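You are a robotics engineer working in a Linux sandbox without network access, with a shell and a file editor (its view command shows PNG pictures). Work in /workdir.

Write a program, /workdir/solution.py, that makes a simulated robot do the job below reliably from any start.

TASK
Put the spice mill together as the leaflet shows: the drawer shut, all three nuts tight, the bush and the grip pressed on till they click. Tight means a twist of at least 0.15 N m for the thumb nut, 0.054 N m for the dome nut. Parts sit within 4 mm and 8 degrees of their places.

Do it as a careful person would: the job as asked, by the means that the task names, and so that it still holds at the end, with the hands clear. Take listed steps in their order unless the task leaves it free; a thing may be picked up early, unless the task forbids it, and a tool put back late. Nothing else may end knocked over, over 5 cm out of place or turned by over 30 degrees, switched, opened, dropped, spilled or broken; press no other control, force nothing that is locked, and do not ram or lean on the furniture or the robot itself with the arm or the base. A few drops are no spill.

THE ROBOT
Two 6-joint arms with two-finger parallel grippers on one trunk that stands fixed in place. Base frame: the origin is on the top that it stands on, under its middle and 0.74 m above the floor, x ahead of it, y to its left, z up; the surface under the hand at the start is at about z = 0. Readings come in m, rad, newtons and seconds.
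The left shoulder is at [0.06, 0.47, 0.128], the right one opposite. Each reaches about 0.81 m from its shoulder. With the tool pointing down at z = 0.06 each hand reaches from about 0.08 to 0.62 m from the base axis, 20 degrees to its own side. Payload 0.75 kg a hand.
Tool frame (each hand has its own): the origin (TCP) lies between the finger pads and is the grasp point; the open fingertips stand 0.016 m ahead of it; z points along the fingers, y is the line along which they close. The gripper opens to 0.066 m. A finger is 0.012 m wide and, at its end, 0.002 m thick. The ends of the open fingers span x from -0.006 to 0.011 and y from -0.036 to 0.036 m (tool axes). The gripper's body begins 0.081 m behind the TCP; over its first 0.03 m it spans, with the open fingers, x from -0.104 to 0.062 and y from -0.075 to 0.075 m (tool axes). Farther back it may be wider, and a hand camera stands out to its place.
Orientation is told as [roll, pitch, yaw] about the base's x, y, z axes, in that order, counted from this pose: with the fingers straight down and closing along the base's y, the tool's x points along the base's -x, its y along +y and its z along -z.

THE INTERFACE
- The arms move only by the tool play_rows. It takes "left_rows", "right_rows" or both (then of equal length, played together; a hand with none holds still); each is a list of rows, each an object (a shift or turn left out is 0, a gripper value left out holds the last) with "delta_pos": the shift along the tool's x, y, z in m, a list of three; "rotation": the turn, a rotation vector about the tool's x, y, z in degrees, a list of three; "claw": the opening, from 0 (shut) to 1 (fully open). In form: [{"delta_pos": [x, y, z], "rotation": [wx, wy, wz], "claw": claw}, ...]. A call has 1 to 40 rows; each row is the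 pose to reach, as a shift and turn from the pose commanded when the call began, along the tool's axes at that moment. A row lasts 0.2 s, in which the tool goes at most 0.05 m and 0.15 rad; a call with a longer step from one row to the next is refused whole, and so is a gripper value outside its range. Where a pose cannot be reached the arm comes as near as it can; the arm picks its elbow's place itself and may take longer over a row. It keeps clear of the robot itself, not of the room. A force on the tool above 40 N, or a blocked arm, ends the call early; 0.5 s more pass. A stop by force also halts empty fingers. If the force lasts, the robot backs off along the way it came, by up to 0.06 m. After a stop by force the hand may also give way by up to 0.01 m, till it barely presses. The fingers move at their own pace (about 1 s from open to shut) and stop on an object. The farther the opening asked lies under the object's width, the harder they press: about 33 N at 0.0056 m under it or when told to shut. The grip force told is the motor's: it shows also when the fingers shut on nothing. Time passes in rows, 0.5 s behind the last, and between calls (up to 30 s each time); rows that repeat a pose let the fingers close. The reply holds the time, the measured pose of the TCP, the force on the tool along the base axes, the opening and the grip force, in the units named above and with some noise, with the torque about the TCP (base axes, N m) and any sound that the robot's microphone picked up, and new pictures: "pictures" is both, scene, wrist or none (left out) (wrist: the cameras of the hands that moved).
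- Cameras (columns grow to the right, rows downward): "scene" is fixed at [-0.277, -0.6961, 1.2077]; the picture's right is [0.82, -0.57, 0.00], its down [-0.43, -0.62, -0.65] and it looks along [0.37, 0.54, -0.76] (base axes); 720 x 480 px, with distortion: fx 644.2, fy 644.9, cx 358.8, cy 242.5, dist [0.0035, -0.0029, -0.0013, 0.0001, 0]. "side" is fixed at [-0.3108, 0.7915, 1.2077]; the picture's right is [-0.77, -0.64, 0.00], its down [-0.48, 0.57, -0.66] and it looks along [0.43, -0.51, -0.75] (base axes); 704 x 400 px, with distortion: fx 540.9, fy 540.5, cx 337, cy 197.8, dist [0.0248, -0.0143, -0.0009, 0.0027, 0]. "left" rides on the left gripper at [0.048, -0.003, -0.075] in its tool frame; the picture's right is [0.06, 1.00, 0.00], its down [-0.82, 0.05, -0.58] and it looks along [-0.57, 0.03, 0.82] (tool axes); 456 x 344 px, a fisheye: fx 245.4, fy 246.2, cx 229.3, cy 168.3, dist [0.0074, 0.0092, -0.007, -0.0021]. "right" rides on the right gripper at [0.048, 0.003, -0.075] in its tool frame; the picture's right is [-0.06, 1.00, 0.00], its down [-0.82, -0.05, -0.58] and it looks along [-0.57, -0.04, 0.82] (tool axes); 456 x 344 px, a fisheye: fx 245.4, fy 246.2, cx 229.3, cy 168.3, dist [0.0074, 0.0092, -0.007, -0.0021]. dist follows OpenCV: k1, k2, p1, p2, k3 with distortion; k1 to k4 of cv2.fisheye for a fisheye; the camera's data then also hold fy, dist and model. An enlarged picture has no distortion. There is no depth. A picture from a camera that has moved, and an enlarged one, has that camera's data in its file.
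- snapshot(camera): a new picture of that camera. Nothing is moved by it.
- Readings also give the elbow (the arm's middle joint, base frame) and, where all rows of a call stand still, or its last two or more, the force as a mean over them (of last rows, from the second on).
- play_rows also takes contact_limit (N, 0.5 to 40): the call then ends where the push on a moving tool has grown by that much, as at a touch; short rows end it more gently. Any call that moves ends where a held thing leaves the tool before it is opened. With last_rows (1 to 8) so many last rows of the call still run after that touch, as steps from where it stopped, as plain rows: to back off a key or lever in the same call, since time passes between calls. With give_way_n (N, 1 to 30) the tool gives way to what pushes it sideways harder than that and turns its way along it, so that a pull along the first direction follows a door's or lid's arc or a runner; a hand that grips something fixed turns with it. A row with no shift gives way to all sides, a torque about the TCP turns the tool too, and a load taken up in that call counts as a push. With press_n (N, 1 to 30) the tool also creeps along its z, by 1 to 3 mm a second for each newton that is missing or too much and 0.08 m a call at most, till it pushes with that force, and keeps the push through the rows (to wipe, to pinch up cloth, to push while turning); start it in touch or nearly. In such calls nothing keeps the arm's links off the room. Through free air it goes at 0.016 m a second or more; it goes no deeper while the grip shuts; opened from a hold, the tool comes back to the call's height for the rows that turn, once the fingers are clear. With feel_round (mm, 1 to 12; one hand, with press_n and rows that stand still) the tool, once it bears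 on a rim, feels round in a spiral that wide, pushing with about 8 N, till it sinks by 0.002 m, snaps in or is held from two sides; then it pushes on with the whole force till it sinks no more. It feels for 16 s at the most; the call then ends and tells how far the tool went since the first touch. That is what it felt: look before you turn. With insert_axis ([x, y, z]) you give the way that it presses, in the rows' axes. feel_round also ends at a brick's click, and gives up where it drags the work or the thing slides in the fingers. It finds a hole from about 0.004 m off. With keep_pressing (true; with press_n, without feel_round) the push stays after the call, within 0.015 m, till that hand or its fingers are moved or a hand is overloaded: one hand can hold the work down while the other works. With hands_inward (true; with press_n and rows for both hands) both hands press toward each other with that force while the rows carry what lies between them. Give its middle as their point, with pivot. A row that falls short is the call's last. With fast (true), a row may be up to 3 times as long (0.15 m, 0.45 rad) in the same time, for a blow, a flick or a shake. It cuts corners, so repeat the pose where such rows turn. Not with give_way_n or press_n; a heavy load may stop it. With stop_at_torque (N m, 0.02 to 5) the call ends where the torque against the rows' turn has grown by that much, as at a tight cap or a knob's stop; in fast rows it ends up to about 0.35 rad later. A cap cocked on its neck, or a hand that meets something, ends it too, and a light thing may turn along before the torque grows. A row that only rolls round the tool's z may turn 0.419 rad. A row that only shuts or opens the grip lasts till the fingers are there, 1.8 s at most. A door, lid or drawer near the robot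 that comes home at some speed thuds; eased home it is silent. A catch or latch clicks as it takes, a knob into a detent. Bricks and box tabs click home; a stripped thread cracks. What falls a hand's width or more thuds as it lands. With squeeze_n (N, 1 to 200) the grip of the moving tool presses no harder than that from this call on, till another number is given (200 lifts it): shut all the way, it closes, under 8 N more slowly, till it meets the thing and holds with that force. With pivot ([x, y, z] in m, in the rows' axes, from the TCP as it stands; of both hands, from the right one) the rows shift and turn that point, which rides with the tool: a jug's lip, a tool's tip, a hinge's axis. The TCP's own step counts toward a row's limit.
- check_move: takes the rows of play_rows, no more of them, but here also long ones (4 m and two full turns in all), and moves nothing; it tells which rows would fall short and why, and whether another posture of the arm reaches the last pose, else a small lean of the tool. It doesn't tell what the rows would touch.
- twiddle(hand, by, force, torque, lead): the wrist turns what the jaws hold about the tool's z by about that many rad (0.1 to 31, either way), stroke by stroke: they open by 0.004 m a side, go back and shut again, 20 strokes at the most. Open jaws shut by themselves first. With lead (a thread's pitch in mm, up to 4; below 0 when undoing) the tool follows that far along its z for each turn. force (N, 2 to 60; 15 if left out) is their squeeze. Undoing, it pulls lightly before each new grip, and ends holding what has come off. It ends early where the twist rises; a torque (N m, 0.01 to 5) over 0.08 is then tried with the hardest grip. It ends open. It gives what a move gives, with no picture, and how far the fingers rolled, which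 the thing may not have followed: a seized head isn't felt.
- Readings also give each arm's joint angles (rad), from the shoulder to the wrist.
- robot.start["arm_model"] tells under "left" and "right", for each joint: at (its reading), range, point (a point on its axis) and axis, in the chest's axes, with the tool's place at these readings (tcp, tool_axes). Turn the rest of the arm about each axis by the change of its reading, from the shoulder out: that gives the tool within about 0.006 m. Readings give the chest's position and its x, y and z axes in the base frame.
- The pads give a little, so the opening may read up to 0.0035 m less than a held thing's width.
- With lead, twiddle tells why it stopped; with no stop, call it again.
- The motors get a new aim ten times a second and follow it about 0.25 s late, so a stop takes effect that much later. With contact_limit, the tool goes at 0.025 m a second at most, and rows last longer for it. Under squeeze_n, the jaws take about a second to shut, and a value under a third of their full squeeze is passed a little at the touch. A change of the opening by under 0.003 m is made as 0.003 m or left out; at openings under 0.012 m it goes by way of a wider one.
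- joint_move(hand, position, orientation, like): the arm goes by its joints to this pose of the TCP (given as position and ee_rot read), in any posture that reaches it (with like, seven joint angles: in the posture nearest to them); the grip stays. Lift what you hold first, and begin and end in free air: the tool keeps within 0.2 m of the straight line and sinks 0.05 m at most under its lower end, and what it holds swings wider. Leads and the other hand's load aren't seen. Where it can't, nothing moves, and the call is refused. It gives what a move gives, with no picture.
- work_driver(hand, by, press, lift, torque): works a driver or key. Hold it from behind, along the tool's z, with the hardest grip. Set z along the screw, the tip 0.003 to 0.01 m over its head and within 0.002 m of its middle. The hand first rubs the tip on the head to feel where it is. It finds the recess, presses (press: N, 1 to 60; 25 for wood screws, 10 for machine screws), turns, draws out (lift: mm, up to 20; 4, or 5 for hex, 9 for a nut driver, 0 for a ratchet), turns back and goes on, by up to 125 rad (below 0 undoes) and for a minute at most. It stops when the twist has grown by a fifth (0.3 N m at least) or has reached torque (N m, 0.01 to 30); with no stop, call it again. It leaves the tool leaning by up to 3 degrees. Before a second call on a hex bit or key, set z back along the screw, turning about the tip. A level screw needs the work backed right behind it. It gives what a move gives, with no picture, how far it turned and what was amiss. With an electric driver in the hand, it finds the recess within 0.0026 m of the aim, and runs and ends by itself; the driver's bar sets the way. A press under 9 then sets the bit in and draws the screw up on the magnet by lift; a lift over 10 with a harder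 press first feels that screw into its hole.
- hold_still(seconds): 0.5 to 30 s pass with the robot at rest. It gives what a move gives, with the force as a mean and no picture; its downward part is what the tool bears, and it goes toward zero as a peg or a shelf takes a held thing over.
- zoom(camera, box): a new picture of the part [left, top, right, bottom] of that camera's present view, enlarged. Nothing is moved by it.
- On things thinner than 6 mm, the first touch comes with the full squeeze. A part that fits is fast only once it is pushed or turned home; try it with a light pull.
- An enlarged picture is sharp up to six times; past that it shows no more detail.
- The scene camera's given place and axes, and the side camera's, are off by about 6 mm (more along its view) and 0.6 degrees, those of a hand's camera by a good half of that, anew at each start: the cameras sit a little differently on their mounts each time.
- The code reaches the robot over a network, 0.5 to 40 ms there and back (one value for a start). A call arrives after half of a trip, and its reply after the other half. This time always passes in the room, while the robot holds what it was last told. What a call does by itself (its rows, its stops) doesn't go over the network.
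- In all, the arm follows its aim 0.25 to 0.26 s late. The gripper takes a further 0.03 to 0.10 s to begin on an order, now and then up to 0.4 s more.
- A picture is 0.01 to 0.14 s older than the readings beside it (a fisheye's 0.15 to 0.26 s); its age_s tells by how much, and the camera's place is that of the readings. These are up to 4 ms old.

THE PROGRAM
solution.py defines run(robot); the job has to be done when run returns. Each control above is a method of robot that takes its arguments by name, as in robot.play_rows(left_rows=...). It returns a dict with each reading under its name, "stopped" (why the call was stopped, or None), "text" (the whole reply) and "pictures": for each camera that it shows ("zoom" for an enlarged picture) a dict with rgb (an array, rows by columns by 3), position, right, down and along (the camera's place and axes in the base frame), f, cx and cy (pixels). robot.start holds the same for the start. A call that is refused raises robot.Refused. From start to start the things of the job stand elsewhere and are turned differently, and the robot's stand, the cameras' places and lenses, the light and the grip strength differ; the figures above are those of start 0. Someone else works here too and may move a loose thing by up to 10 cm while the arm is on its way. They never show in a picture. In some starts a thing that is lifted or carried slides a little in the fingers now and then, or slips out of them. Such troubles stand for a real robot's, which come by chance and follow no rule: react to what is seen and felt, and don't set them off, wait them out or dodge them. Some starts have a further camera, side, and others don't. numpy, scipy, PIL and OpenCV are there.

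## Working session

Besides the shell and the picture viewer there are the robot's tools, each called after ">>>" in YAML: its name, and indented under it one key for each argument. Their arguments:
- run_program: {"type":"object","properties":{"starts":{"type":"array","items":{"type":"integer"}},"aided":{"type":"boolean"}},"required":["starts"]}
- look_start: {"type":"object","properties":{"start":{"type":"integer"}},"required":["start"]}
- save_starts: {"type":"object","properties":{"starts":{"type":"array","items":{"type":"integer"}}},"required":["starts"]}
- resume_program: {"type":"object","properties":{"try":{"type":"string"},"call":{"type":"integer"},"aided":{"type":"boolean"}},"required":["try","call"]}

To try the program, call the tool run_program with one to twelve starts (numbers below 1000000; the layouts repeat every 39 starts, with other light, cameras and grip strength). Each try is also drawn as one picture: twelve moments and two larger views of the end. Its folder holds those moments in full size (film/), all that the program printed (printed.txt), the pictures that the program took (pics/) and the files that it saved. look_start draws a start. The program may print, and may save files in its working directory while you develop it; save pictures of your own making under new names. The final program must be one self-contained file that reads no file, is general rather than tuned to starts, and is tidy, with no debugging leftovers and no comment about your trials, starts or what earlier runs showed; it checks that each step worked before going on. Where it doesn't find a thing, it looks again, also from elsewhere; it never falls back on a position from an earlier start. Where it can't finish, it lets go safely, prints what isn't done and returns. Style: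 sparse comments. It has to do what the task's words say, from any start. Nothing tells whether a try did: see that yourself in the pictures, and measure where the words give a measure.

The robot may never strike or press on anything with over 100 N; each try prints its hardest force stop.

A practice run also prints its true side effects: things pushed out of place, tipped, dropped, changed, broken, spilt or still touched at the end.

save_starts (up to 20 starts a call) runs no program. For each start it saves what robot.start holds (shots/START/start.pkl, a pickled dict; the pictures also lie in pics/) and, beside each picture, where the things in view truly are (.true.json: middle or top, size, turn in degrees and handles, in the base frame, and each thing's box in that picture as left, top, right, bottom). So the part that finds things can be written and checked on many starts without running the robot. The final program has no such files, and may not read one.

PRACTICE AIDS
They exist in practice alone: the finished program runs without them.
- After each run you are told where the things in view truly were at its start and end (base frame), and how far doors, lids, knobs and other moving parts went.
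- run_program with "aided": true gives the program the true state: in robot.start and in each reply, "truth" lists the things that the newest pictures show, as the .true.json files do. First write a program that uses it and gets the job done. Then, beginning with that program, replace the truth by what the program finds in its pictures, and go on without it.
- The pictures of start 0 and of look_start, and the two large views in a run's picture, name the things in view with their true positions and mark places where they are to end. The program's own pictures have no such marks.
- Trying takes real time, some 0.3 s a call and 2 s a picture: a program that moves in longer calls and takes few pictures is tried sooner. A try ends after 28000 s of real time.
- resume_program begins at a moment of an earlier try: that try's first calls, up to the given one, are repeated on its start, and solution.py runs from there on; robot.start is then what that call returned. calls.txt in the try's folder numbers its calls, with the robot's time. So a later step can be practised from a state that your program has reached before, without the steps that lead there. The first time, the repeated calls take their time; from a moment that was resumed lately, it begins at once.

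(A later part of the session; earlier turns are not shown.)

```bash
cd /workdir && cat src/steps.py src/main.py
```

```text
# ---------------------------------------------------------------- the job

STROKE, THREAD = 2.5, 32
# A nut's height (mm) over its seat, when it meets its thread's tip and once that has entered it.
ON_TIP, ON_CHAMFER, ON_THREAD = 11, 9.6, 7.6
AXIS = PAD * EZ
SWEEP = [Block(45, None, (185, 280)), Block(122, None, (275, 350)), Block(60, None, (350, 450))]
SHUT = shift(-0.05, 0, 0.012)
PIN = (0.0803, 0, 0.008)
AWAY = -math.pi / 2


def upright(z, y=0.0):
    return [shift(0, y * MM, z * MM) @ t for t in turns(24)]


def lifted(T, mm):
    return shift(z=mm * MM) @ T


def at(T, p):
    return pose(T[:3, :3], p)


class Job(Hands):
    def fitted(self, kind):
        return next(p for p in self.parts if p.kind is kind and p.fitted)

    @property
    def tip(self):
        return apply(self.fitted(SPINDLE).T, (0, 0, LENGTH))

    @property
    def clicks(self):
        return self.heard('snap') - self.heard('pop')

    def bring(self, kind, seat):
        for _ in range(16):
            for _ in range(2):
                if self.lost_near is not None or not self.loose(kind):
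                    self.find()
            if not self.loose(kind):
                raise Unfinished('the %s was not found' % kind.name)
            part, way, final = self.plan(min(self.loose(kind), key=lambda p: norm(p.middle - 5 * seat.poses[0][:3, 3])), seat)
            if not self.take(way.arm, part, way.grasp, way.start):
                continue
            if final:
                self.hover(way.arm, seat, way.goal)
                return way.arm, way.goal
            self.lay(way.arm, way.goal, 10)
        raise Trouble('no way to take the %s to its place' % kind.name)

    def leave(self, arm, goal, height=0.06):
        part = arm.held
        part.fitted = True
        self.release(arm, height)
        part.T = goal

    def over_spindle(self, arm, goal, play, depth, mm):
        self.sight_spindle(arm, self.fitted(SPINDLE), play)
        self.enter(arm, at(goal, self.tip), depth, mm, 2.0)

    def drawer(self):
        """Slides the drawer more than half in, its nose dipping to the floor of the slot."""
        arm, goal = self.bring(DRAWER, Seat([shift(-0.033) @ SHUT], 61, -EX))
        for y, z, dip in ((0, 1.3, 1.2), (0, 1.3, 2.5), (2, 1.3, 1.5), (-2, 1.3, 1.5), (0, 3, 1.5)):
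            lane = shift(0, y * MM, z * MM) @ goal @ pose(ry(dip * DEG))
            outside = shift(-0.061, 0, 0.002) @ lane
            self.poise(arm, outside, 0.7, 0.7, (0.086, 0, 0))
            self.feed(arm, shift(-0.061) @ lane, EZ, 0, 2)
            if self.feed(arm, lane, -EX, push=6) < 0.004:
                return self.leave(arm, at(goal, [self.place(arm.held)[0, 3], *goal[1:3, 3]]))
            arm.go(arm.line(outside @ arm.grasp), speed=0.4, rest=2)
            self.check_hold(arm)
        arm.go(arm.line(shift(-0.005, 0, 0.02) @ arm.T), speed=0.4)
        raise Trouble('the drawer does not go in')

    def shut_drawer(self):
        drawer = self.fitted(DRAWER)
        blocks = self.obstacles([drawer])
        ways = [(self.cost(arm, [T @ grasp.T for S in (drawer.T, SHUT) for T in (S, lifted(S, 55))], 0.032, blocks) + grasp.cost, arm, grasp)
                for arm in self.arms for grasp in DRAWER.grasps]
        cost, arm, grasp = min(ways, key=first)
        if cost == math.inf:
            raise Trouble('no way to shut the drawer')
        self.park(self.other(arm))
        self.travel(arm, arm.solve(lifted(drawer.T, 55) @ grasp.T), claw=OPEN)
        drawer.T = shift(self.sight_drawer(arm)) @ SHUT
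        if not self.pinch(arm, drawer, grasp):
            raise Trouble('the fingers missed the knob')
        self.feed(arm, SHUT, -EX, -0.004, 12 + 6 * min(self.failures, 3), 0.012)
        self.leave(arm, shift(self.place(drawer)[0, 3] - SHUT[0, 3]) @ SHUT, 0.07)
        arm.claw(OPEN)
        drawer.T = shift(self.sight_drawer(arm)) @ SHUT
        if drawer.T[0, 3] < SHUT[0, 3] - 0.002:
            raise Trouble('the drawer is not shut')

    def sight_drawer(self, arm):
        """How far the drawer is from shut."""
        drawer = self.fitted(DRAWER)
        view, others = arm.zoom(apply(drawer.T, [(-0.028, -0.03, 0), (0, 0.03, 0.04)]), 0.01), self.bodies(arm, HEART, drawer)
        front, C = [DRAWER.shape[0], DRAWER.shape[3]], inv(arm.camera)
        T, _, score = max((fit(view, front, C @ shift(x * MM) @ drawer.T, others, (3, 1, 0.5), (0.5, 0.5, 1), np.eye(3)) for x in (-6, -3, 0, 3)),
                          key=lambda f: f[2])
        say('  drawer', score, six(offset(drawer.T, arm.camera @ T)), ((arm.camera @ T)[0, 3] - SHUT[0, 3]) * 1000)
        return (arm.camera @ T)[0, 3] - SHUT[0, 3]

    def spindle(self):
        arm, goal = self.bring(SPINDLE, Seat(upright(56), 40))
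        goal = self.sight_frame(arm, HEART) @ goal
        arm.go(arm.line(lifted(goal, 45) @ arm.grasp), speed=0.5)
        self.enter(arm, lifted(goal, 17), 8)
        self.home(arm, goal, 5, 6)
        self.leave(arm, goal)
        self.check_spindle(arm)

    def check_spindle(self, arm):
        """Makes sure that the spindle stands in the mill; one that has fallen over on it counts as loose again."""
        spindle, pivot, shots = self.fitted(SPINDLE), np.array([0, 0, 0.085]), []
        for _ in self.outlooks(arm, pivot + 0.05 * EZ, ((0, 38, 0.24), (35, 35, 0.24), (-35, 35, 0.24), (0, 55, 0.3))):
            if self.sight_spindle(arm, spindle, 12)[1] > 0.2:
                return
            shots.append((arm.zoom([pivot + 0.03 * EZ], 0.11), inv(arm.camera), self.bodies(arm, HEART, spindle)))
        shown = lambda T: sum(coarse(view, SPINDLE.shape, C @ T, others, 12)[1] for view, C, others in shots)
        fallen = max((pose(rz(a * DEG) @ ry(b * DEG), pivot) @ shift(z=-0.027) for a in range(0, 360, 10) for b in range(30, 80, 10)), key=shown)
        say('  fallen?', len(shots), shown(spindle.T), shown(fallen), tilt(fallen))
        if len(shots) > 1 and shown(fallen) > 1.2 * shown(spindle.T):
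            spindle.T, spindle.fitted = fallen, False
            raise Trouble('the spindle has fallen over')

    def ring(self):
        arm, goal = self.bring(RING, Seat(upright(88), 105))
        goal = self.sight_frame(arm, HEART) @ goal
        self.over_spindle(arm, goal, 20, 12, 2)
        self.enter(arm, lifted(goal, 6.5), 4)
        self.home(arm, goal, 2)
        self.leave(arm, goal, 0.12)

    def hopper(self):
        arm, goal = self.bring(HOPPER, Seat(upright(94.5), 99))
        goal = self.sight_frame(arm, HEART) @ goal
        self.over_spindle(arm, goal, 20, 12, 3)
        self.enter(arm, lifted(goal, 12.3), 6)
        self.home(arm, goal, 2)
        self.leave(arm, goal)

    def bridge(self):
        arm, goal = self.bring(BRIDGE, Seat([shift(z=0.1323) @ pose(rz(a * DEG)) for a in (90, -90)], 61))
        goal = self.sight_frame(arm, (0, 0, 0.12)) @ goal
        self.over_spindle(arm, goal, 20, 12, 1)
        self.enter(arm, lifted(goal, 19.1), 7, 0.4, np.array([1, 1, 0.4]))
        self.home(arm, goal, 2)
        self.fitted(SPINDLE).T = shift(z=0.056)
        self.leave(arm, goal, 0.075)

    def start_nut(self, arm, goal):
        """Sets the held nut on its thread with the wrist wound back, and gives it a first turn."""
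        nut = arm.held
        for k, aside in enumerate(SEARCH):
            if k:
                arm.nudge(0.015 * EZ, speed=0.4)
                self.check_hold(arm)
            yaw = bearing(self.place(nut)[:3, 0])
            for share in np.linspace(1, 0, 9):
                T = pose(rz(yaw + (arm.wound + STROKE) * share), goal[:3, 3] + aside)
                q = arm.solve(lifted(T, ON_TIP + 11) @ arm.grasp)
                if q is not None and q[2] > BEND + 0.25 and SIGN[arm.side] * q[5] < arm.wound + 0.5:
                    break
            if q is None or not arm.go([q], speed=0.8) or not self.poise(arm, lifted(T, ON_TIP + 3), 0.4, 0.7):
                break
            depth = self.feed(arm, T, EZ, 0, 3, 0.004)
            for radius in (1.5, 2.5):
                if depth > ON_THREAD * MM:
                    self.rub(arm, radius, 0)
                    depth = self.feed(arm, T, EZ, 0, 3, 0.003)
            if depth < (ON_CHAMFER + 0.2 * k) * MM:
                arm.roll(STROKE - arm.wound, squeeze_n=10, stop_at_torque=0.1)
                say('  caught', self.depth(arm, goal, EZ) * 1000)
                arm.relax()
                nut.T, nut.fitted = goal, True
                self.nut, arm.held, arm.carrying = (arm, nut), None, None
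                return
        raise Trouble('the %s does not catch its thread' % nut.kind.name)

    def over_nut(self, arm, seat, height):
        """The tool's pose with the fingertips so high (mm) over a nut's seat, as upright as the arm's reach allows."""
        for lean in np.arange(20) * DEG:
            T = pose(attitude(arm.heading(seat), lean), seat + (height + 10 * lean) * MM * EZ) @ shift(*-AXIS)
            q = arm.solve(T)
            if q is not None and q[2] > BEND + 0.32:
                return T
        raise Trouble('the nut is out of reach')

    def screw(self, squeeze, twist, idle=0.0):
        """Runs the newest nut down and tightens it, while its bolt turns along by idle. An early stop counts only if it lasts."""
        arm, nut = self.nut
        seat, wide, stops = nut.T[:3, 3], nut.kind.width + 0.008, 0
        centre, floor = seat, 4
        on_nut = lambda: nut.kind.width - 0.0035 < arm.opening < nut.kind.width + 0.0002
        for _ in range(20):
            T = self.over_nut(arm, centre, floor + max(0, 4.5 - 0.18 * nut.turned))
            if norm(arm.error(T, AXIS)[0]) > 0.02:
                self.travel(arm, arm.solve(self.over_nut(arm, centre, 40)), claw=wide)
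                arm.go(arm.line(T), speed=0.4)
            arm.roll(-STROKE - arm.wound, claw=wide)
            if norm(arm.error(T, AXIS)[0] / [1.5, 1.5, 2]) > MM:
                arm.settle(T @ pose(rz(arm.wound)), AXIS, np.array([1, 1, 1.8]), 1.5, 0.008 * EZ)
            start = arm.wound
            going = arm.roll(STROKE - start, 2.8 if nut.turned < 20 else 1.4, claw=0, squeeze_n=10, stop_at_torque=0.08)
            if arm.opening < nut.kind.width / 3 and nut.turned < 10:
                self.nut = None
                self.lose(nut, HEART)
                raise Trouble('the %s has come off' % nut.kind.name)
            if not on_nut():
                centre, floor = seat, np.clip(floor + np.sign(arm.opening - nut.kind.width), 2, 7)
                continue
            nut.turned += arm.wound - start
            if going:
                centre, stops = seat + np.clip(apply(arm.T, AXIS) - seat, -0.003, 0.003) * [1, 1, 0], 0
                continue
            arm.roll(-arm.wound, claw=wide)
            arm.settle(T, AXIS, np.array([1.2, 1.2, 1.8]), 2, 0.008 * EZ)
            going = arm.roll(1.0, 0.35, claw=0, squeeze_n=squeeze, stop_at_torque=twist)
            nut.turned += arm.wound
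            if not going and 'torque' in arm.stopped and on_nut():
                stops += 1
                say('  tight after', nut.turned / 2 / math.pi, arm.stopped)
                if nut.turned > THREAD + idle or stops == 3:
                    return
        raise Trouble('the %s does not get tight' % nut.kind.name)

    def let_go(self):
        arm, nut = self.nut
        arm.relax()
        arm.claw(nut.kind.width + 0.008)
        self.rise(arm, 0.06)
        self.nut = None

    def thumb_nut(self):
        if not self.nut:
            y = min(POSTS, key=lambda y: sum(p.T[1, 3] * y > 0 for p in self.parts if p.kind is THUMB_NUT and p.fitted))
            arm, goal = self.bring(THUMB_NUT, Seat(upright(140.4, y), 12))
            self.start_nut(arm, self.sight_frame(arm, goal[:3, 3]) @ goal)
        self.screw(30, 0.25)
        self.let_go()

    def bush(self):
        arm, goal = self.bring(BUSH, Seat(upright(135), 59))
        goal = self.sight_frame(arm, (0, 0, 0.12)) @ goal
        self.over_spindle(arm, goal, 8, 26, 0.4)
        self.enter(arm, lifted(goal, 7.2), 4)
        self.home(arm, goal, 0.5)
        self.fitted(SPINDLE).T = shift(z=0.056)
        self.leave(arm, goal)

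    def press_bush(self):
        if self.clicks < 1:
            self.press(self.fitted(BUSH), 0.016, 1, 50)
        if self.clicks < 1:
            raise Trouble('the bush does not click')

    def on_spindle(self, arm, goal):
        """Centres the goal on the spindle as the camera sees it, and notes how the square is turned."""
        spindle = self.fitted(SPINDLE)
        spindle.T = shift(z=0.056)
        view = self.sight_spindle(arm, spindle, 3)[0]
        self.square = self.square + flats(view, inv(arm.camera) @ shift(*apply(spindle.T, (0, 0, 0.127))))
        return at(goal, [*self.tip[:2], goal[2, 3]])

    def washer(self, kind, z):
        arm, goal = self.bring(kind, Seat(upright(z), 194 - z))
        goal = self.on_spindle(arm, goal)
        self.enter(arm, lifted(goal, 193 - z), 16, 0.4, 2.0)
        self.home(arm, goal, 0)
        self.leave(arm, goal)

    def spacer(self):
        self.washer(SPACER, 151)

    def collar(self):
        self.washer(COLLAR, 162)

    def crank(self):
        arm, goal = self.bring(CRANK, Seat([pose(rz(self.square.argmax() * DEG), (0, 0, 0.171)) @ t for t in turns(4)], 23))
        goal = self.on_spindle(arm, goal)
        goal = goal @ pose(rz(wrap(self.square.argmax() * DEG - bearing(goal[:3, 0]), math.pi / 2)))
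        self.enter(arm, lifted(goal, 22), 15, 0.4, 1.0, 10)
        self.home(arm, goal, 0)
        self.leave(arm, at(pose(rz(bearing(self.place(arm.held)[:3, 0]))), goal[:3, 3]))

    def bar_crank(self, helper):
        """Puts the helper's shut fingers in the crank's way; tells the bearing at which the crank comes to rest."""
        crank, blocks, stops = bearing(self.fitted(CRANK).T[:3, 0]), self.blocks(helper) + SWEEP, []
        for swing, skew, lean in itertools.product(range(-75, 76, 15), (0, -25, 25), (60, 70, 80)):
            a = helper.heading(HEART) + math.pi + swing * DEG
            if abs(wrap(a - crank)) > 30 * DEG:
                T = pinch(rz(a) @ [80, 0, 0] + [0, 0, 172], attitude(a + math.pi + skew * DEG, lean * DEG), 10)
                stops.append((self.cost(helper, [T, T @ shift(z=-0.04)], 0, blocks) + abs(skew) / 25, a, T))
        cost, a, T = min(stops, key=first)
        if cost == math.inf:
            raise Trouble('no way to hold the crank')
        self.travel(helper, helper.solve(T @ shift(z=-0.04)), claw=0)
        helper.go(helper.line(T), speed=0.5)
        helper.settle(T, PAD, 2, 3)
        return a + 10 * DEG

    def wind(self, arm, angle):
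        """Turns the spindle clockwise by the dome nut."""
        while angle > 2 * DEG:
            arm.roll(-STROKE - arm.wound, claw=DOME_NUT.width + 0.008)
            start = arm.wound
            arm.roll(min(angle, 2 * STROKE), 1.0, claw=0, squeeze_n=10, rest=1)
            angle -= arm.wound - start

    def sight_crank(self, arm):
        """Finds where the crank points, first near where it did and then all round."""
        crank = self.fitted(CRANK)
        for span in (12, 180, 12):
            near = span < 180
            view = arm.zoom(apply(crank.T, crank.kind.points), 0.01) if near else arm.zoom([crank.T[:3, 3]], 0.1)
            C, others, ahead = inv(arm.camera), self.bodies(arm, HEART, crank), bearing(crank.T[:3, 0])
            guesses = [pose(rz(ahead + a * DEG) @ ry(2 * DEG), (0, 0, 0.171)) for a in range(-span, span + 1, 3)]
            guesses.sort(key=lambda T: -coarse(view, CRANK.shape, C @ T, others, 10 if near else 6)[1])
            T, _, score = max((fit(view, CRANK.shape, C @ T, others, (1.5, 1.5, 1), (1, 2, 5), T[:3, :3], 4) for T in guesses[:3]),
                              key=lambda f: f[2])
            say('  pin', score, six(offset(crank.T, arm.camera @ T)), math.degrees(bearing((arm.camera @ T)[:3, 0])))
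            if score > 0.15:
                crank.T = arm.camera @ T
                if near:
                    return True
        return False

    def find_crank(self):
        for arm in sorted(self.arms, key=lambda arm: norm(arm.T[:2, 3])):
            self.park(self.other(arm))
            for _ in self.outlooks(arm, self.fitted(CRANK).T[:3, 3], ((0, 35, 0.24), (25, 45, 0.26), (-25, 45, 0.26))):
                if self.sight_crank(arm):
                    return
        raise Trouble('the crank is not to be seen')

    def dome_nut(self):
        if self.nut:
            self.find_crank()
            arm = self.nut[0]
        else:
            arm, goal = self.bring(DOME_NUT, Seat(upright(183), 10))
            goal = self.on_spindle(arm, goal)
        helper, crank = self.other(arm), self.fitted(CRANK)
        rest = self.bar_crank(helper)
        if not self.nut:
            self.start_nut(arm, goal)
        self.screw(12, 0.1, (bearing(crank.T[:3, 0]) - rest) % (2 * math.pi))
        crank.T = at(pose(rz(rest)), crank.T[:3, 3])
        helper.go(helper.line(helper.T @ shift(z=-0.04)), speed=0.5)
        self.park(helper)
        self.wind(arm, (rest - AWAY) % (2 * math.pi))
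        crank.T = at(pose(rz(AWAY)), crank.T[:3, 3])
        self.let_go()

    def grip(self):
        self.find_crank()
        crank = self.fitted(CRANK)
        arm, goal = self.bring(GRIP, Seat([shift(*apply(crank.T, PIN)) @ t for t in turns(24)], 17))
        self.sight_crank(arm)
        if norm(apply(crank.T, PIN) - goal[:3, 3]) > 0.03:
            raise Trouble('the crank has turned')
        goal = at(goal, apply(crank.T, PIN))
        self.enter(arm, lifted(goal, 16), 8, 0.4, 1.5)
        self.home(arm, lifted(goal, 1), 0)
        self.leave(arm, self.place(arm.held))

    def press_grip(self):
        """Pressing the grip can lever the bush out of its click; the collar passes a push on to it."""
        for kind, opening, play, most in ((GRIP, 0, 5, min(35 + 5 * self.failures, 50)), (COLLAR, 0.032, 1, 50)):
            if self.clicks < 2:
                self.press(self.fitted(kind), opening, play, most)
        if self.clicks < 2:
            raise Trouble('the grip does not click')

    def aim_crank(self):
        """Sets the crank as the leaflet shows it, by shutting the fingers gently round the grip where that should be."""
        grip, crank = self.fitted(GRIP), self.fitted(CRANK)
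        for _ in range(24):
            now = bearing(grip.T[:3, 3])
            a = now + np.clip(wrap(AWAY - now), -10 * DEG, 10 * DEG)
            goal, blocks = pose(rz(a - now)) @ grip.T, self.obstacles([grip])
            tools = [pinch(goal[:3, 3] / MM + 24 * EZ, attitude(a + math.pi + swing * DEG, lean * DEG), 5)
                     for swing in (0, -20, 20, 180) for lean in range(0, 41, 5)]
            cost, arm, T = min(((self.cost(arm, [T, lifted(T, 45)], OPEN, blocks) + 3 * T[2, 2], arm, T) for arm in self.arms for T in tools), key=first)
            if cost == math.inf:
                raise Trouble('no way to turn the crank')
            self.park(self.other(arm))
            self.travel(arm, arm.solve(lifted(T, 45)), claw=OPEN)
            self.sight_fitted(arm, grip, 10)
            crank.T = pose(rz(bearing(grip.T[:3, 3]) - bearing(crank.T[:3, 0]))) @ crank.T
            say('  aim', math.degrees(bearing(grip.T[:3, 3])))
            if abs(wrap(AWAY - bearing(grip.T[:3, 3]))) < 1.5 * DEG:
                return
            if abs(wrap(a - bearing(grip.T[:3, 3]))) < 11 * DEG:
                arm.go(arm.line(T), speed=0.5)
                arm.settle(T, PAD, 1, 2)
                arm.claw(0, squeeze_n=5)
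                arm.claw(OPEN)
                self.rise(arm, 0.05)
                grip.T = goal
        raise Trouble('the crank does not stay as the leaflet shows it')

    def withdraw(self):
        for arm in self.arms:
            self.park(arm)

    STEPS = ['settle_in', 'survey', 'drawer', 'shut_drawer', 'spindle', 'ring', 'hopper', 'bridge', 'thumb_nut', 'thumb_nut',
             'bush', 'press_bush', 'spacer', 'collar', 'crank', 'dome_nut', 'grip', 'press_grip', 'aim_crank', 'withdraw']

    def attempt(self, step):
        for self.failures in range(8):
            try:
                return step()
            except Unfinished:
                raise
            except Exception as trouble:
                say('TROUBLE', trouble if isinstance(trouble, Trouble) else traceback.format_exc()[-900:])
                reason = trouble
            if self.tried is not None:
                self.shunned, self.tried = self.shunned + [self.tried] * (1 + self.failures), None
            self.free_hands()
        raise Unfinished(reason)


def run(robot):
    job = Job(robot)
    for done, name in enumerate(Job.STEPS):
        try:
            job.attempt(getattr(job, name))
        except Unfinished as reason:
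            print('Stopped: %s. Not done: %s.' % (reason, ', '.join(Job.STEPS[done:]).replace('_', ' ')))
                job.free_hands()
                job.withdraw()
            return
    print('The spice mill is together.')
```

```bash
cd /workdir && cat src/room.py src/scene.py
```

```text
# ---------------------------------------------------------------- clearance

def finger_points():
    rows = []
    for z in (16, 10, 3, -5, -14, -23, -32, -42, -54, -67, -80):
        t = min(1.2, (16 - z) / 56)
        half, inner, outer = 5.5 + 15 * t, 0.6 + 4 * t, min(2 + 20 * t, 23)
        rows += [(2.3 * max(0, 1 - t) + x, y, z) for x in np.linspace(-half, half, 3 if t < 0.5 else 5) for y in (inner, outer)]
    return np.array(rows + [(x, y, z) for x, z in CARRIER[:6] for y in (5.5, 11, 16.5, 22)]) * MM


FINGER = finger_points()
PALM = np.array([(x, y, -96, 16) for x in (-9, 9) for y in range(-60, 61, 20)]
                + [(50, 0, -84, 15), (32, 0, -96, 10), (-86, 0, -116, 35), (-45, 0, -130, 20)]
                + [(0, 0, z, 40) for z in (-135, -170, -200)]) * MM


def hand_balls(opening):
    """The hand as rows of x, y, z and radius in the tool's frame."""
    F = as_balls(FINGER + [0, opening / 2, 0])
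    return np.vstack([F, F * [1, -1, 1, 1], PALM])


class Block:
    """An obstacle: a box, or a cylinder along its z where no y is given (mm)."""

    def __init__(self, x, y, z, at=(0, 0), T=np.eye(4)):
        self.round = y is None
        x, y = ((-x, x), (-x, x)) if self.round else (x, y)
        spans = np.array([x, y, z], float) * MM
        self.half = (spans[:, 1] - spans[:, 0]) / 2
        self.T = T @ pose(None, spans.mean(1) + np.r_[at, 0] * MM)

    def placed(self, T):
        other = Block.__new__(Block)
        other.round, other.half, other.T = self.round, self.half, T @ self.T
        return other

    def distance(self, P):
        L = np.abs((P - self.T[:3, 3]) @ self.T[:3, :3])
        d = np.c_[np.hypot(L[:, 0], L[:, 1]), L[:, 2]] - self.half[1:] if self.round else L - self.half
        return np.linalg.norm(np.maximum(d, 0), axis=1) + np.minimum(d.max(1), 0)

    def hides(self, eye, P, margin):
        """Which of the points lie behind the block, seen from the eye."""
        near, far = 0, 1
        for R in (self.T[:3, :3] @ rz(a * DEG) for a in ((0, 30, 60) if self.round else (0,))):
            t = (np.multiply.outer([[-1], [1]], self.half + margin) - (eye - self.T[:3, 3]) @ R) / ((P - eye) @ R + 1e-12)
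            near, far = np.maximum(near, t.min(0).max(1)), np.minimum(far, t.max(0).min(1))
        return near < far

    def points(self):
        x, y, z = (np.linspace(-h, h, math.ceil(h / 0.008) + 1) for h in self.half)
        a = np.arange(12) * math.pi / 6
        flat = np.c_[np.cos(a), np.sin(a)] * x[-1] if self.round else itertools.product(x, y)
        return apply(self.T, [(*p, h) for p in flat for h in z])


def as_balls(P):
    return np.c_[P, np.zeros(len(P))]


def clearance(balls, blocks, enough=0.04):
    """The least gap between balls and blocks, as far as it is under enough."""
    P, r = balls[:, :3], balls[:, 3]
    apart = np.linalg.norm(P - np.array([b.T[:3, 3] for b in blocks])[:, None], axis=2) - r
    apart -= np.linalg.norm([b.half for b in blocks], axis=1)[:, None]
    least = enough
    for i in np.flatnonzero(apart.min(1) < enough):
        near = apart[i] < least
        if near.any():
            least = min(least, (blocks[i].distance(P[near]) - r[near]).min())
    return least


def bar(a, b, radius):
    axis = unit(b - a)
    turn = rz(bearing(axis)) @ ry(math.acos(np.clip(axis[2], -1, 1)))
    return Block(radius, None, (-radius / 2, norm(b - a) / MM + radius / 2), T=pose(turn, a))


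def arm_balls(arm, q, hand):
    T, elbow, wrist, _ = links(arm.side, q)
    T, (elbow, wrist) = arm.base @ T, apply(arm.base, [elbow, wrist])
    t = np.linspace(0, 1, 7)[:, None]
    return np.vstack([np.c_[apply(T, hand[:, :3]), hand[:, 3]], np.c_[elbow + (wrist - elbow) * t, np.full(7, 0.045)]])


def arm_blocks(arm):
    _, elbow, wrist, _ = links(arm.side, arm.q)
    shoulder, elbow, wrist = apply(arm.base, [SHOULDER[arm.side], elbow, wrist])
    reach = arm.opening * 500 + 24
    hand = [Block((-28, 28), (-reach, reach), (-81, -30)), Block((-16, 18), (12 - reach, reach - 12), (-30, 16)),
            Block((-117, 66), (-31, 31), (-148, -68)), Block((-26, 26), (-76, 76), (-112, -80)), Block(42, None, (-240, -110))]
    return [bar(shoulder, elbow, 70), bar(elbow, wrist, 48)] + [b.placed(arm.T) for b in hand]


TABLE = Block((-2000, 2000), (-2000, 2000), (-500, 0))
FIXTURES = [Block(50, None, (0, 54)), Block((-36, 36), (-36, 36), (0, 68)), Block(36, None, (0, 700), T=pose(ry(-20 * DEG))),
            *(Block(r, None, z, 1000 * p[:2]) for p in SHOULDER.values() for r, z in ((108, (0, 22)), (62, (0, 170))))]
# The robot stops its hands short of its own body.
KEEP_OFF = [Block(50, None, (0, 700), T=pose(ry(-20 * DEG))),
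            *(Block(*size, 1000 * p[:2]) for p in SHOULDER.values() for size in ((120, None, (0, 95)), ((-200, 0), (-68, 68), (0, 98))))]


def leeway(arm, q, hand, blocks, enough):
    """The least gap round the arm; the robot's own limits go by its readings."""
    as_read = np.c_[apply(fk(arm.side, q - arm.zero), hand[:, :3]), hand[:, 3]]
    return clearance(arm_balls(arm, q, hand), blocks, clearance(as_read, KEEP_OFF, enough))


def route(arm, goal, blocks, hand, margin):
    """Postures that take the arm to the goal, clear of the blocks, if any are found."""
    start = arm.q
    gap = lambda q: leeway(arm, q, hand, blocks, margin)
    ends = [(arm.at(q)[:3, 3], gap(q) - 0.002) for q in (start, goal)]
    length = lambda a, b: np.abs(a - b) @ [0.5, 0.5, 0.4, 0.15, 0.2, 0.1]

    def free(a, b):
        for t in np.linspace(0, 1, math.ceil(length(a, b) / 0.02) + 2)[1:-1]:
            q = a + (b - a) * t
            p = arm.at(q)[:3, 3]
            if gap(q) < min(margin, *(least + 10 * margin * norm(p - end) for end, least in ends)):
                return False
        return True

    if free(start, goal):
        return [goal]
    chance = np.random.default_rng(0)
    raised = [arm.solve(shift(z=h) @ arm.at(q)) for q in (start, goal) for h in (0.03, 0.07, 0.13)]
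    mixed = [start + (goal - start) * chance.random() + chance.normal(0, [0.2, 0.35, 0.3, 0.15, 0.3, 0.15]) for _ in range(150)]
    vias = [q for q in raised + mixed if q is not None and np.all(q > LOW) and np.all(q < HIGH) and gap(q) >= margin]
    vias.sort(key=lambda q: length(start, q) + length(q, goal))
    outs, ins = [], []
    for via in vias:
        out, back = free(start, via), free(via, goal)
        if out and back:
            return [via, goal]
        pairs = [(via, b) for b in ins[:8]] if out else [(a, via) for a in outs[:8]] if back else []
        for a, b in pairs:
            if free(a, b):
                return [a, b, goal]
        (outs if out else ins if back else []).append(via)
    return None


# ---------------------------------------------------------------- seeing

HEART = np.array([0, 0, 0.07])
BACK = Block((0, 200), (-350, 350), (0, 300), T=shift(0.14) @ pose(ry(26 * DEG)))


def post(arm, heading, reach, height, lean=0.0):
    """A posture by the hand's bearing from its own shoulder, counted toward the other arm (degrees)."""
    a = heading * DEG * SIGN[arm.side]
    place = [*(SHOULDER[arm.side][:2] + reach * np.array([math.cos(a), math.sin(a)])), height]
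    return ik(arm.side, pose(attitude(a, lean * DEG), place))


def fit(view, shape, T, others, mm, deg, R, reach=0):
    """Fits a pose known to within mm and deg along the axes in which R is its attitude."""
    start = T
    if reach:
        start = pose(T[:3, :3], coarse(view, shape, T, others, reach * MM * view.f[0] / norm(T[:3, 3]))[0][:3, 3])
    return refine(view, shape, start, (T, info(np.array(mm), np.array(deg), R)), others, (10, 6, 4, 3))


def flats(view, T):
    """For each degree of turn, how clearly the upper edges of the spindle's square show round the pose T."""
    eye, scores = unit(inv(T)[:2, 3]), np.zeros(90)
    out, along = np.meshgrid(np.arange(2.6, 4.7, 0.1), np.arange(-3, 3.1, 0.25), indexing='ij')
    P = np.c_[out.ravel(), along.ravel(), np.zeros(out.size)] * MM
    for a in range(360):
        R = rz(a * DEG)
        profile = view.sample(view.log, view.pixels(apply(T, P @ R.T))).reshape(*out.shape, 3).mean(1)
        scores[a % 90] += (np.diff(profile, axis=0)**2).sum() * np.clip((R[:2, 0] @ eye - 0.2) / 0.3, 0, 1)
    return scores / scores.mean()


def seek_frame(view, T0, others):
    """The mill's frame in a picture, from a guess that may be some centimetres and degrees off."""
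    shape, up = FRAME + PLINTH, T0[:3, 2]
    for reach in (140, 50):
        tries = [coarse(view, shape, pose(rz(a), (0, 0, dz)) @ T0, others, reach)
                 for dz in (-0.025, 0, 0.025) for a in np.arange(-2, 3) * 0.06]
        T = max(tries, key=lambda t: t[1])[0]
        seen, guessed = apply(T, HEART), apply(T0, HEART)
        T0 = shift(*seen * (guessed @ up) / (seen @ up) - guessed) @ T0
    for size, scale in ((1, 3), (1, 3), (0.5, 2), (0.5, 2)):
        C = shift(*apply(T, HEART))
        moves = [np.zeros(6)] + [s * size * d for d in np.diag([0, 0, 0.015, 0.07, 0.07, 0.035])[2:] for s in (1, -1)]
        T = max((coarse(view, shape, moved(C, d) @ inv(C) @ T, others, 16, scale) for d in moves), key=lambda t: t[1])[0]
    return refine(view, FRAME, T, (T0, info(30, 6)), others, (8, 6, 4, 3, 2))


class Scene:
    """What is known of the room. Once the mill is found, its frame is the room's."""

    def __init__(self, robot):
        self.arms = [Arm(robot, side) for side in ('left', 'right')]
        self.origin = np.eye(4)
        self.parts, self.fixed = [], []
        self.shunned, self.strayed, self.square = [], set(), np.zeros(90)
        self.lost_near = self.tried = self.nut = None
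        self.failures = 0

    def other(self, arm):
        return self.arms[arm is self.arms[0]]

    def obstacles(self, skip=()):
        return self.fixed + [b for p in self.parts if p not in skip for b in p.blocks()]

    def blocks(self, arm):
        return self.obstacles([arm.held]) + arm_blocks(self.other(arm))

    def bodies(self, arm, point, skip=None):
        """All that can hide something near the point from the arm's camera."""
        C = inv(arm.camera)
        near = [p for p in self.parts if p is not skip and norm((apply(self.place(p), p.kind.middle) - point)[:2]) < 0.2]
        return [arm.hand(), (FRAME + PLINTH, C)] + [(p.kind.shape, C @ self.place(p)) for p in near]

    def place(self, part):
        return next((arm.T @ inv(arm.grasp) for arm in self.arms if arm.held is part), part.T)

    def heard(self, sound):
        return sum(arm.sounds[sound] for arm in self.arms)

    def travel(self, arm, q, **options):
        if q is None:
            raise Trouble('a pose is out of reach')
        hand = hand_balls(max(arm.opening, options.get('claw', 0)))
        if arm.held:
            hand = np.vstack([hand, as_balls(apply(inv(arm.grasp), arm.held.kind.points))])
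        blocks = self.blocks(arm) + [TABLE]
        for _ in range(3):
            for margin, speed in ((0.02, 1.0), (0.012, 0.5), (0.005, 0.3)):
                path = route(arm, q, blocks, hand, margin)
                if path:
                    break
            else:
                raise Trouble('no free way for the %s arm' % arm.side)
            if arm.go(path, speed=speed, rest=2, **options):
                return
        raise Trouble('the %s arm was stopped: %s' % (arm.side, arm.stopped))

    def free(self, arm, q):
        return leeway(arm, q, hand_balls(OPEN), self.obstacles() + [TABLE], 0.04) > 0.03

    def park(self, arm):
        q = post(arm, 0, 0.2, 0.27)
        if np.abs(arm.q - q).max() > 0.1:
            self.travel(arm, q)

    def outlooks(self, arm, target, views):
        """Takes the camera to those views of the target, as swing, slant and distance, that it can reach."""
        for swing, slant, distance, *roll in views:
            q = arm.solve(arm.gaze(target, arm.heading(target) + swing * DEG, slant * DEG, distance, sum(roll) * DEG))
            if q is not None and self.free(arm, q):
                self.travel(arm, q, claw=OPEN)
                yield

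    def dark_patch(self, arm):
        """Where on the table the arm's picture shows the most dark wood."""
        x, y = np.meshgrid(np.arange(0.1, 0.6, 0.01), np.arange(-0.45, 0.45, 0.01))
        P = np.c_[x.ravel(), y.ravel(), np.full(x.size, 0.06)]
        px = arm.wide.pixels(apply(inv(arm.camera), P))
        colour = arm.wide.sample(arm.wide.log, px)
        colour -= np.median(arm.wide.log[:100, 100:-100], (0, 1))
        dark = (colour[:, 1] < -0.35) & (colour[:, 0] - colour[:, 1] > 0.08) & arm.wide.inside(px)
        mass = cv2.GaussianBlur(dark.reshape(x.shape).astype(np.float32), (0, 0), 4)
        return mass.max(), P[mass.argmax()] * [1, 1, 0]

    def find_mill(self):
        for heading in (60, 35, 80):
            found = []
            for arm in self.arms:
                self.travel(arm, post(arm, heading, 0.22, 0.28, 18))
                arm.see_fingers(arm.snapshot())
                mass, spot = self.dark_patch(arm)
                found.append((mass / norm(spot - SHOULDER[arm.side]), spot, arm))
            for _, spot, arm in sorted(found, key=lambda f: -f[0]):
                q = arm.solve(arm.gaze(spot + HEART, arm.heading(spot), 45 * DEG, 0.33))
                if q is None:
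                    continue
                self.travel(arm, q)
                T, _, score = seek_frame(arm.zoom([spot + HEART], 0.15), inv(arm.camera) @ shift(*spot), [arm.hand()])
                if score > 0.22:
                    W = arm.camera @ T
                    return pose(rz(bearing(W[:3, 0])), W[:3, 3] * [1, 1, 0])
        raise Trouble('the mill was not found')

    def calibrate(self, arm):
        """Looks at the mill from several sides to learn the arm's true geometry."""
        shots = []
        for _ in self.outlooks(arm, HEART, ((0, 45, 0.32), (-25, 45, 0.3, 17), (25, 45, 0.3, -17), (0, 65, 0.33), (0, 28, 0.28),
                                            (-12, 35, 0.26, -30), (12, 58, 0.26, 30), (0, 55, 0.38), (-15, 60, 0.38))):
            if len(arm.mounts) < 4:
                arm.see_fingers(arm.snapshot())
            view = arm.zoom([HEART], 0.135)
            T, H, score = seek_frame(view, inv(arm.camera), [arm.hand()])
            if score > 0.22:
                shots.append((arm.read, view))
                arm.sights.append((arm.read, T, root(H, 0.25, 0.1)))
                arm.calibrate(self.origin)
            if len(shots) == 6:
                break
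        if len(shots) < 3:
            raise Trouble('the %s camera does not see the mill well enough' % arm.side)
        arm.sights = []
        for read, view in shots:
            T = inv(arm.at(read + arm.zero) @ arm.mount)
            T, H, _ = refine(view, FRAME, T, (T, info(20, 4)), [arm.hand()], (6, 4, 3, 2))
            arm.sights.append((read, T, root(H, 0.25, 0.1)))
        arm.calibrate(self.origin)

    def anchor(self, origin):
        self.origin = origin
        self.fixed = [b.placed(origin) for b in FIXTURES] + FRAME_BLOCKS + [BACK]

    def settle_in(self):
        self.origin, self.fixed = np.eye(4), list(FIXTURES)
        for arm in self.arms:
            arm.base, arm.zero, arm.sights = np.eye(4), np.zeros(6), []
            arm.hold()
        self.anchor(inv(self.find_mill()))
        for arm in self.arms:
            arm.base = self.origin
        for arm in self.arms:
            self.park(self.other(arm))
            self.calibrate(arm)
        left, right = (apply(arm.base, SHOULDER[arm.side]) for arm in self.arms)
        self.anchor(pose(rz(bearing(left - right) - math.pi / 2), (left + right) * [0.5, 0.5, 0]) @ shift(-SHOULDER['left'][0]))
        self.park(self.arms[1])

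    def sight_frame(self, arm, point):
        """The correction that the mill's frame, seen round this point, asks for."""
        view = arm.zoom([point], 0.09)
        hand, _, *parts = self.bodies(arm, point)
        T, _, score = fit(view, FRAME, inv(arm.camera), [hand, *parts], (0.7, 0.7, 0.3), (0.1, 0.1, 0.3), np.eye(3))
        return arm.camera @ T if score > 0.27 else np.eye(4)

    def sight_spindle(self, arm, spindle, play):
        """Finds how the spindle leans, its tip being within play (mm) of where it was; gives the picture and the fit's score."""
        view = arm.zoom(apply(spindle.T, [(0, 0, 0.1), (0, 0, LENGTH)]), (play + 10) * MM)
        C, others = inv(arm.camera), self.bodies(arm, HEART, spindle)
        grid = np.arange(-(play // 4), play // 4 + 1) * 4
        leans = [moved(spindle.T, np.r_[0, 0, 0, x, y, 0] * MM / LENGTH) for x in grid for y in grid if math.hypot(x, y) <= play]
        leans.sort(key=lambda T: -coarse(view, SPINDLE.shape, C @ T, others, 6)[1])
        prior = C @ spindle.T, info(np.array([0.5, 0.5, 0.3]), np.array([play / 3, play / 3, 1]))
        fits = [refine(view, SPINDLE.shape, C @ T, prior, others, (10, 6, 4, 3)) for T in (spindle.T, *leans[:3])]
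        T, _, score = max(fits, key=lambda f: f[2] / (1 + tilt(arm.camera @ f[0]) / 15))
        if score > 0.12:
            spindle.T = arm.camera @ T
        return view, score
```

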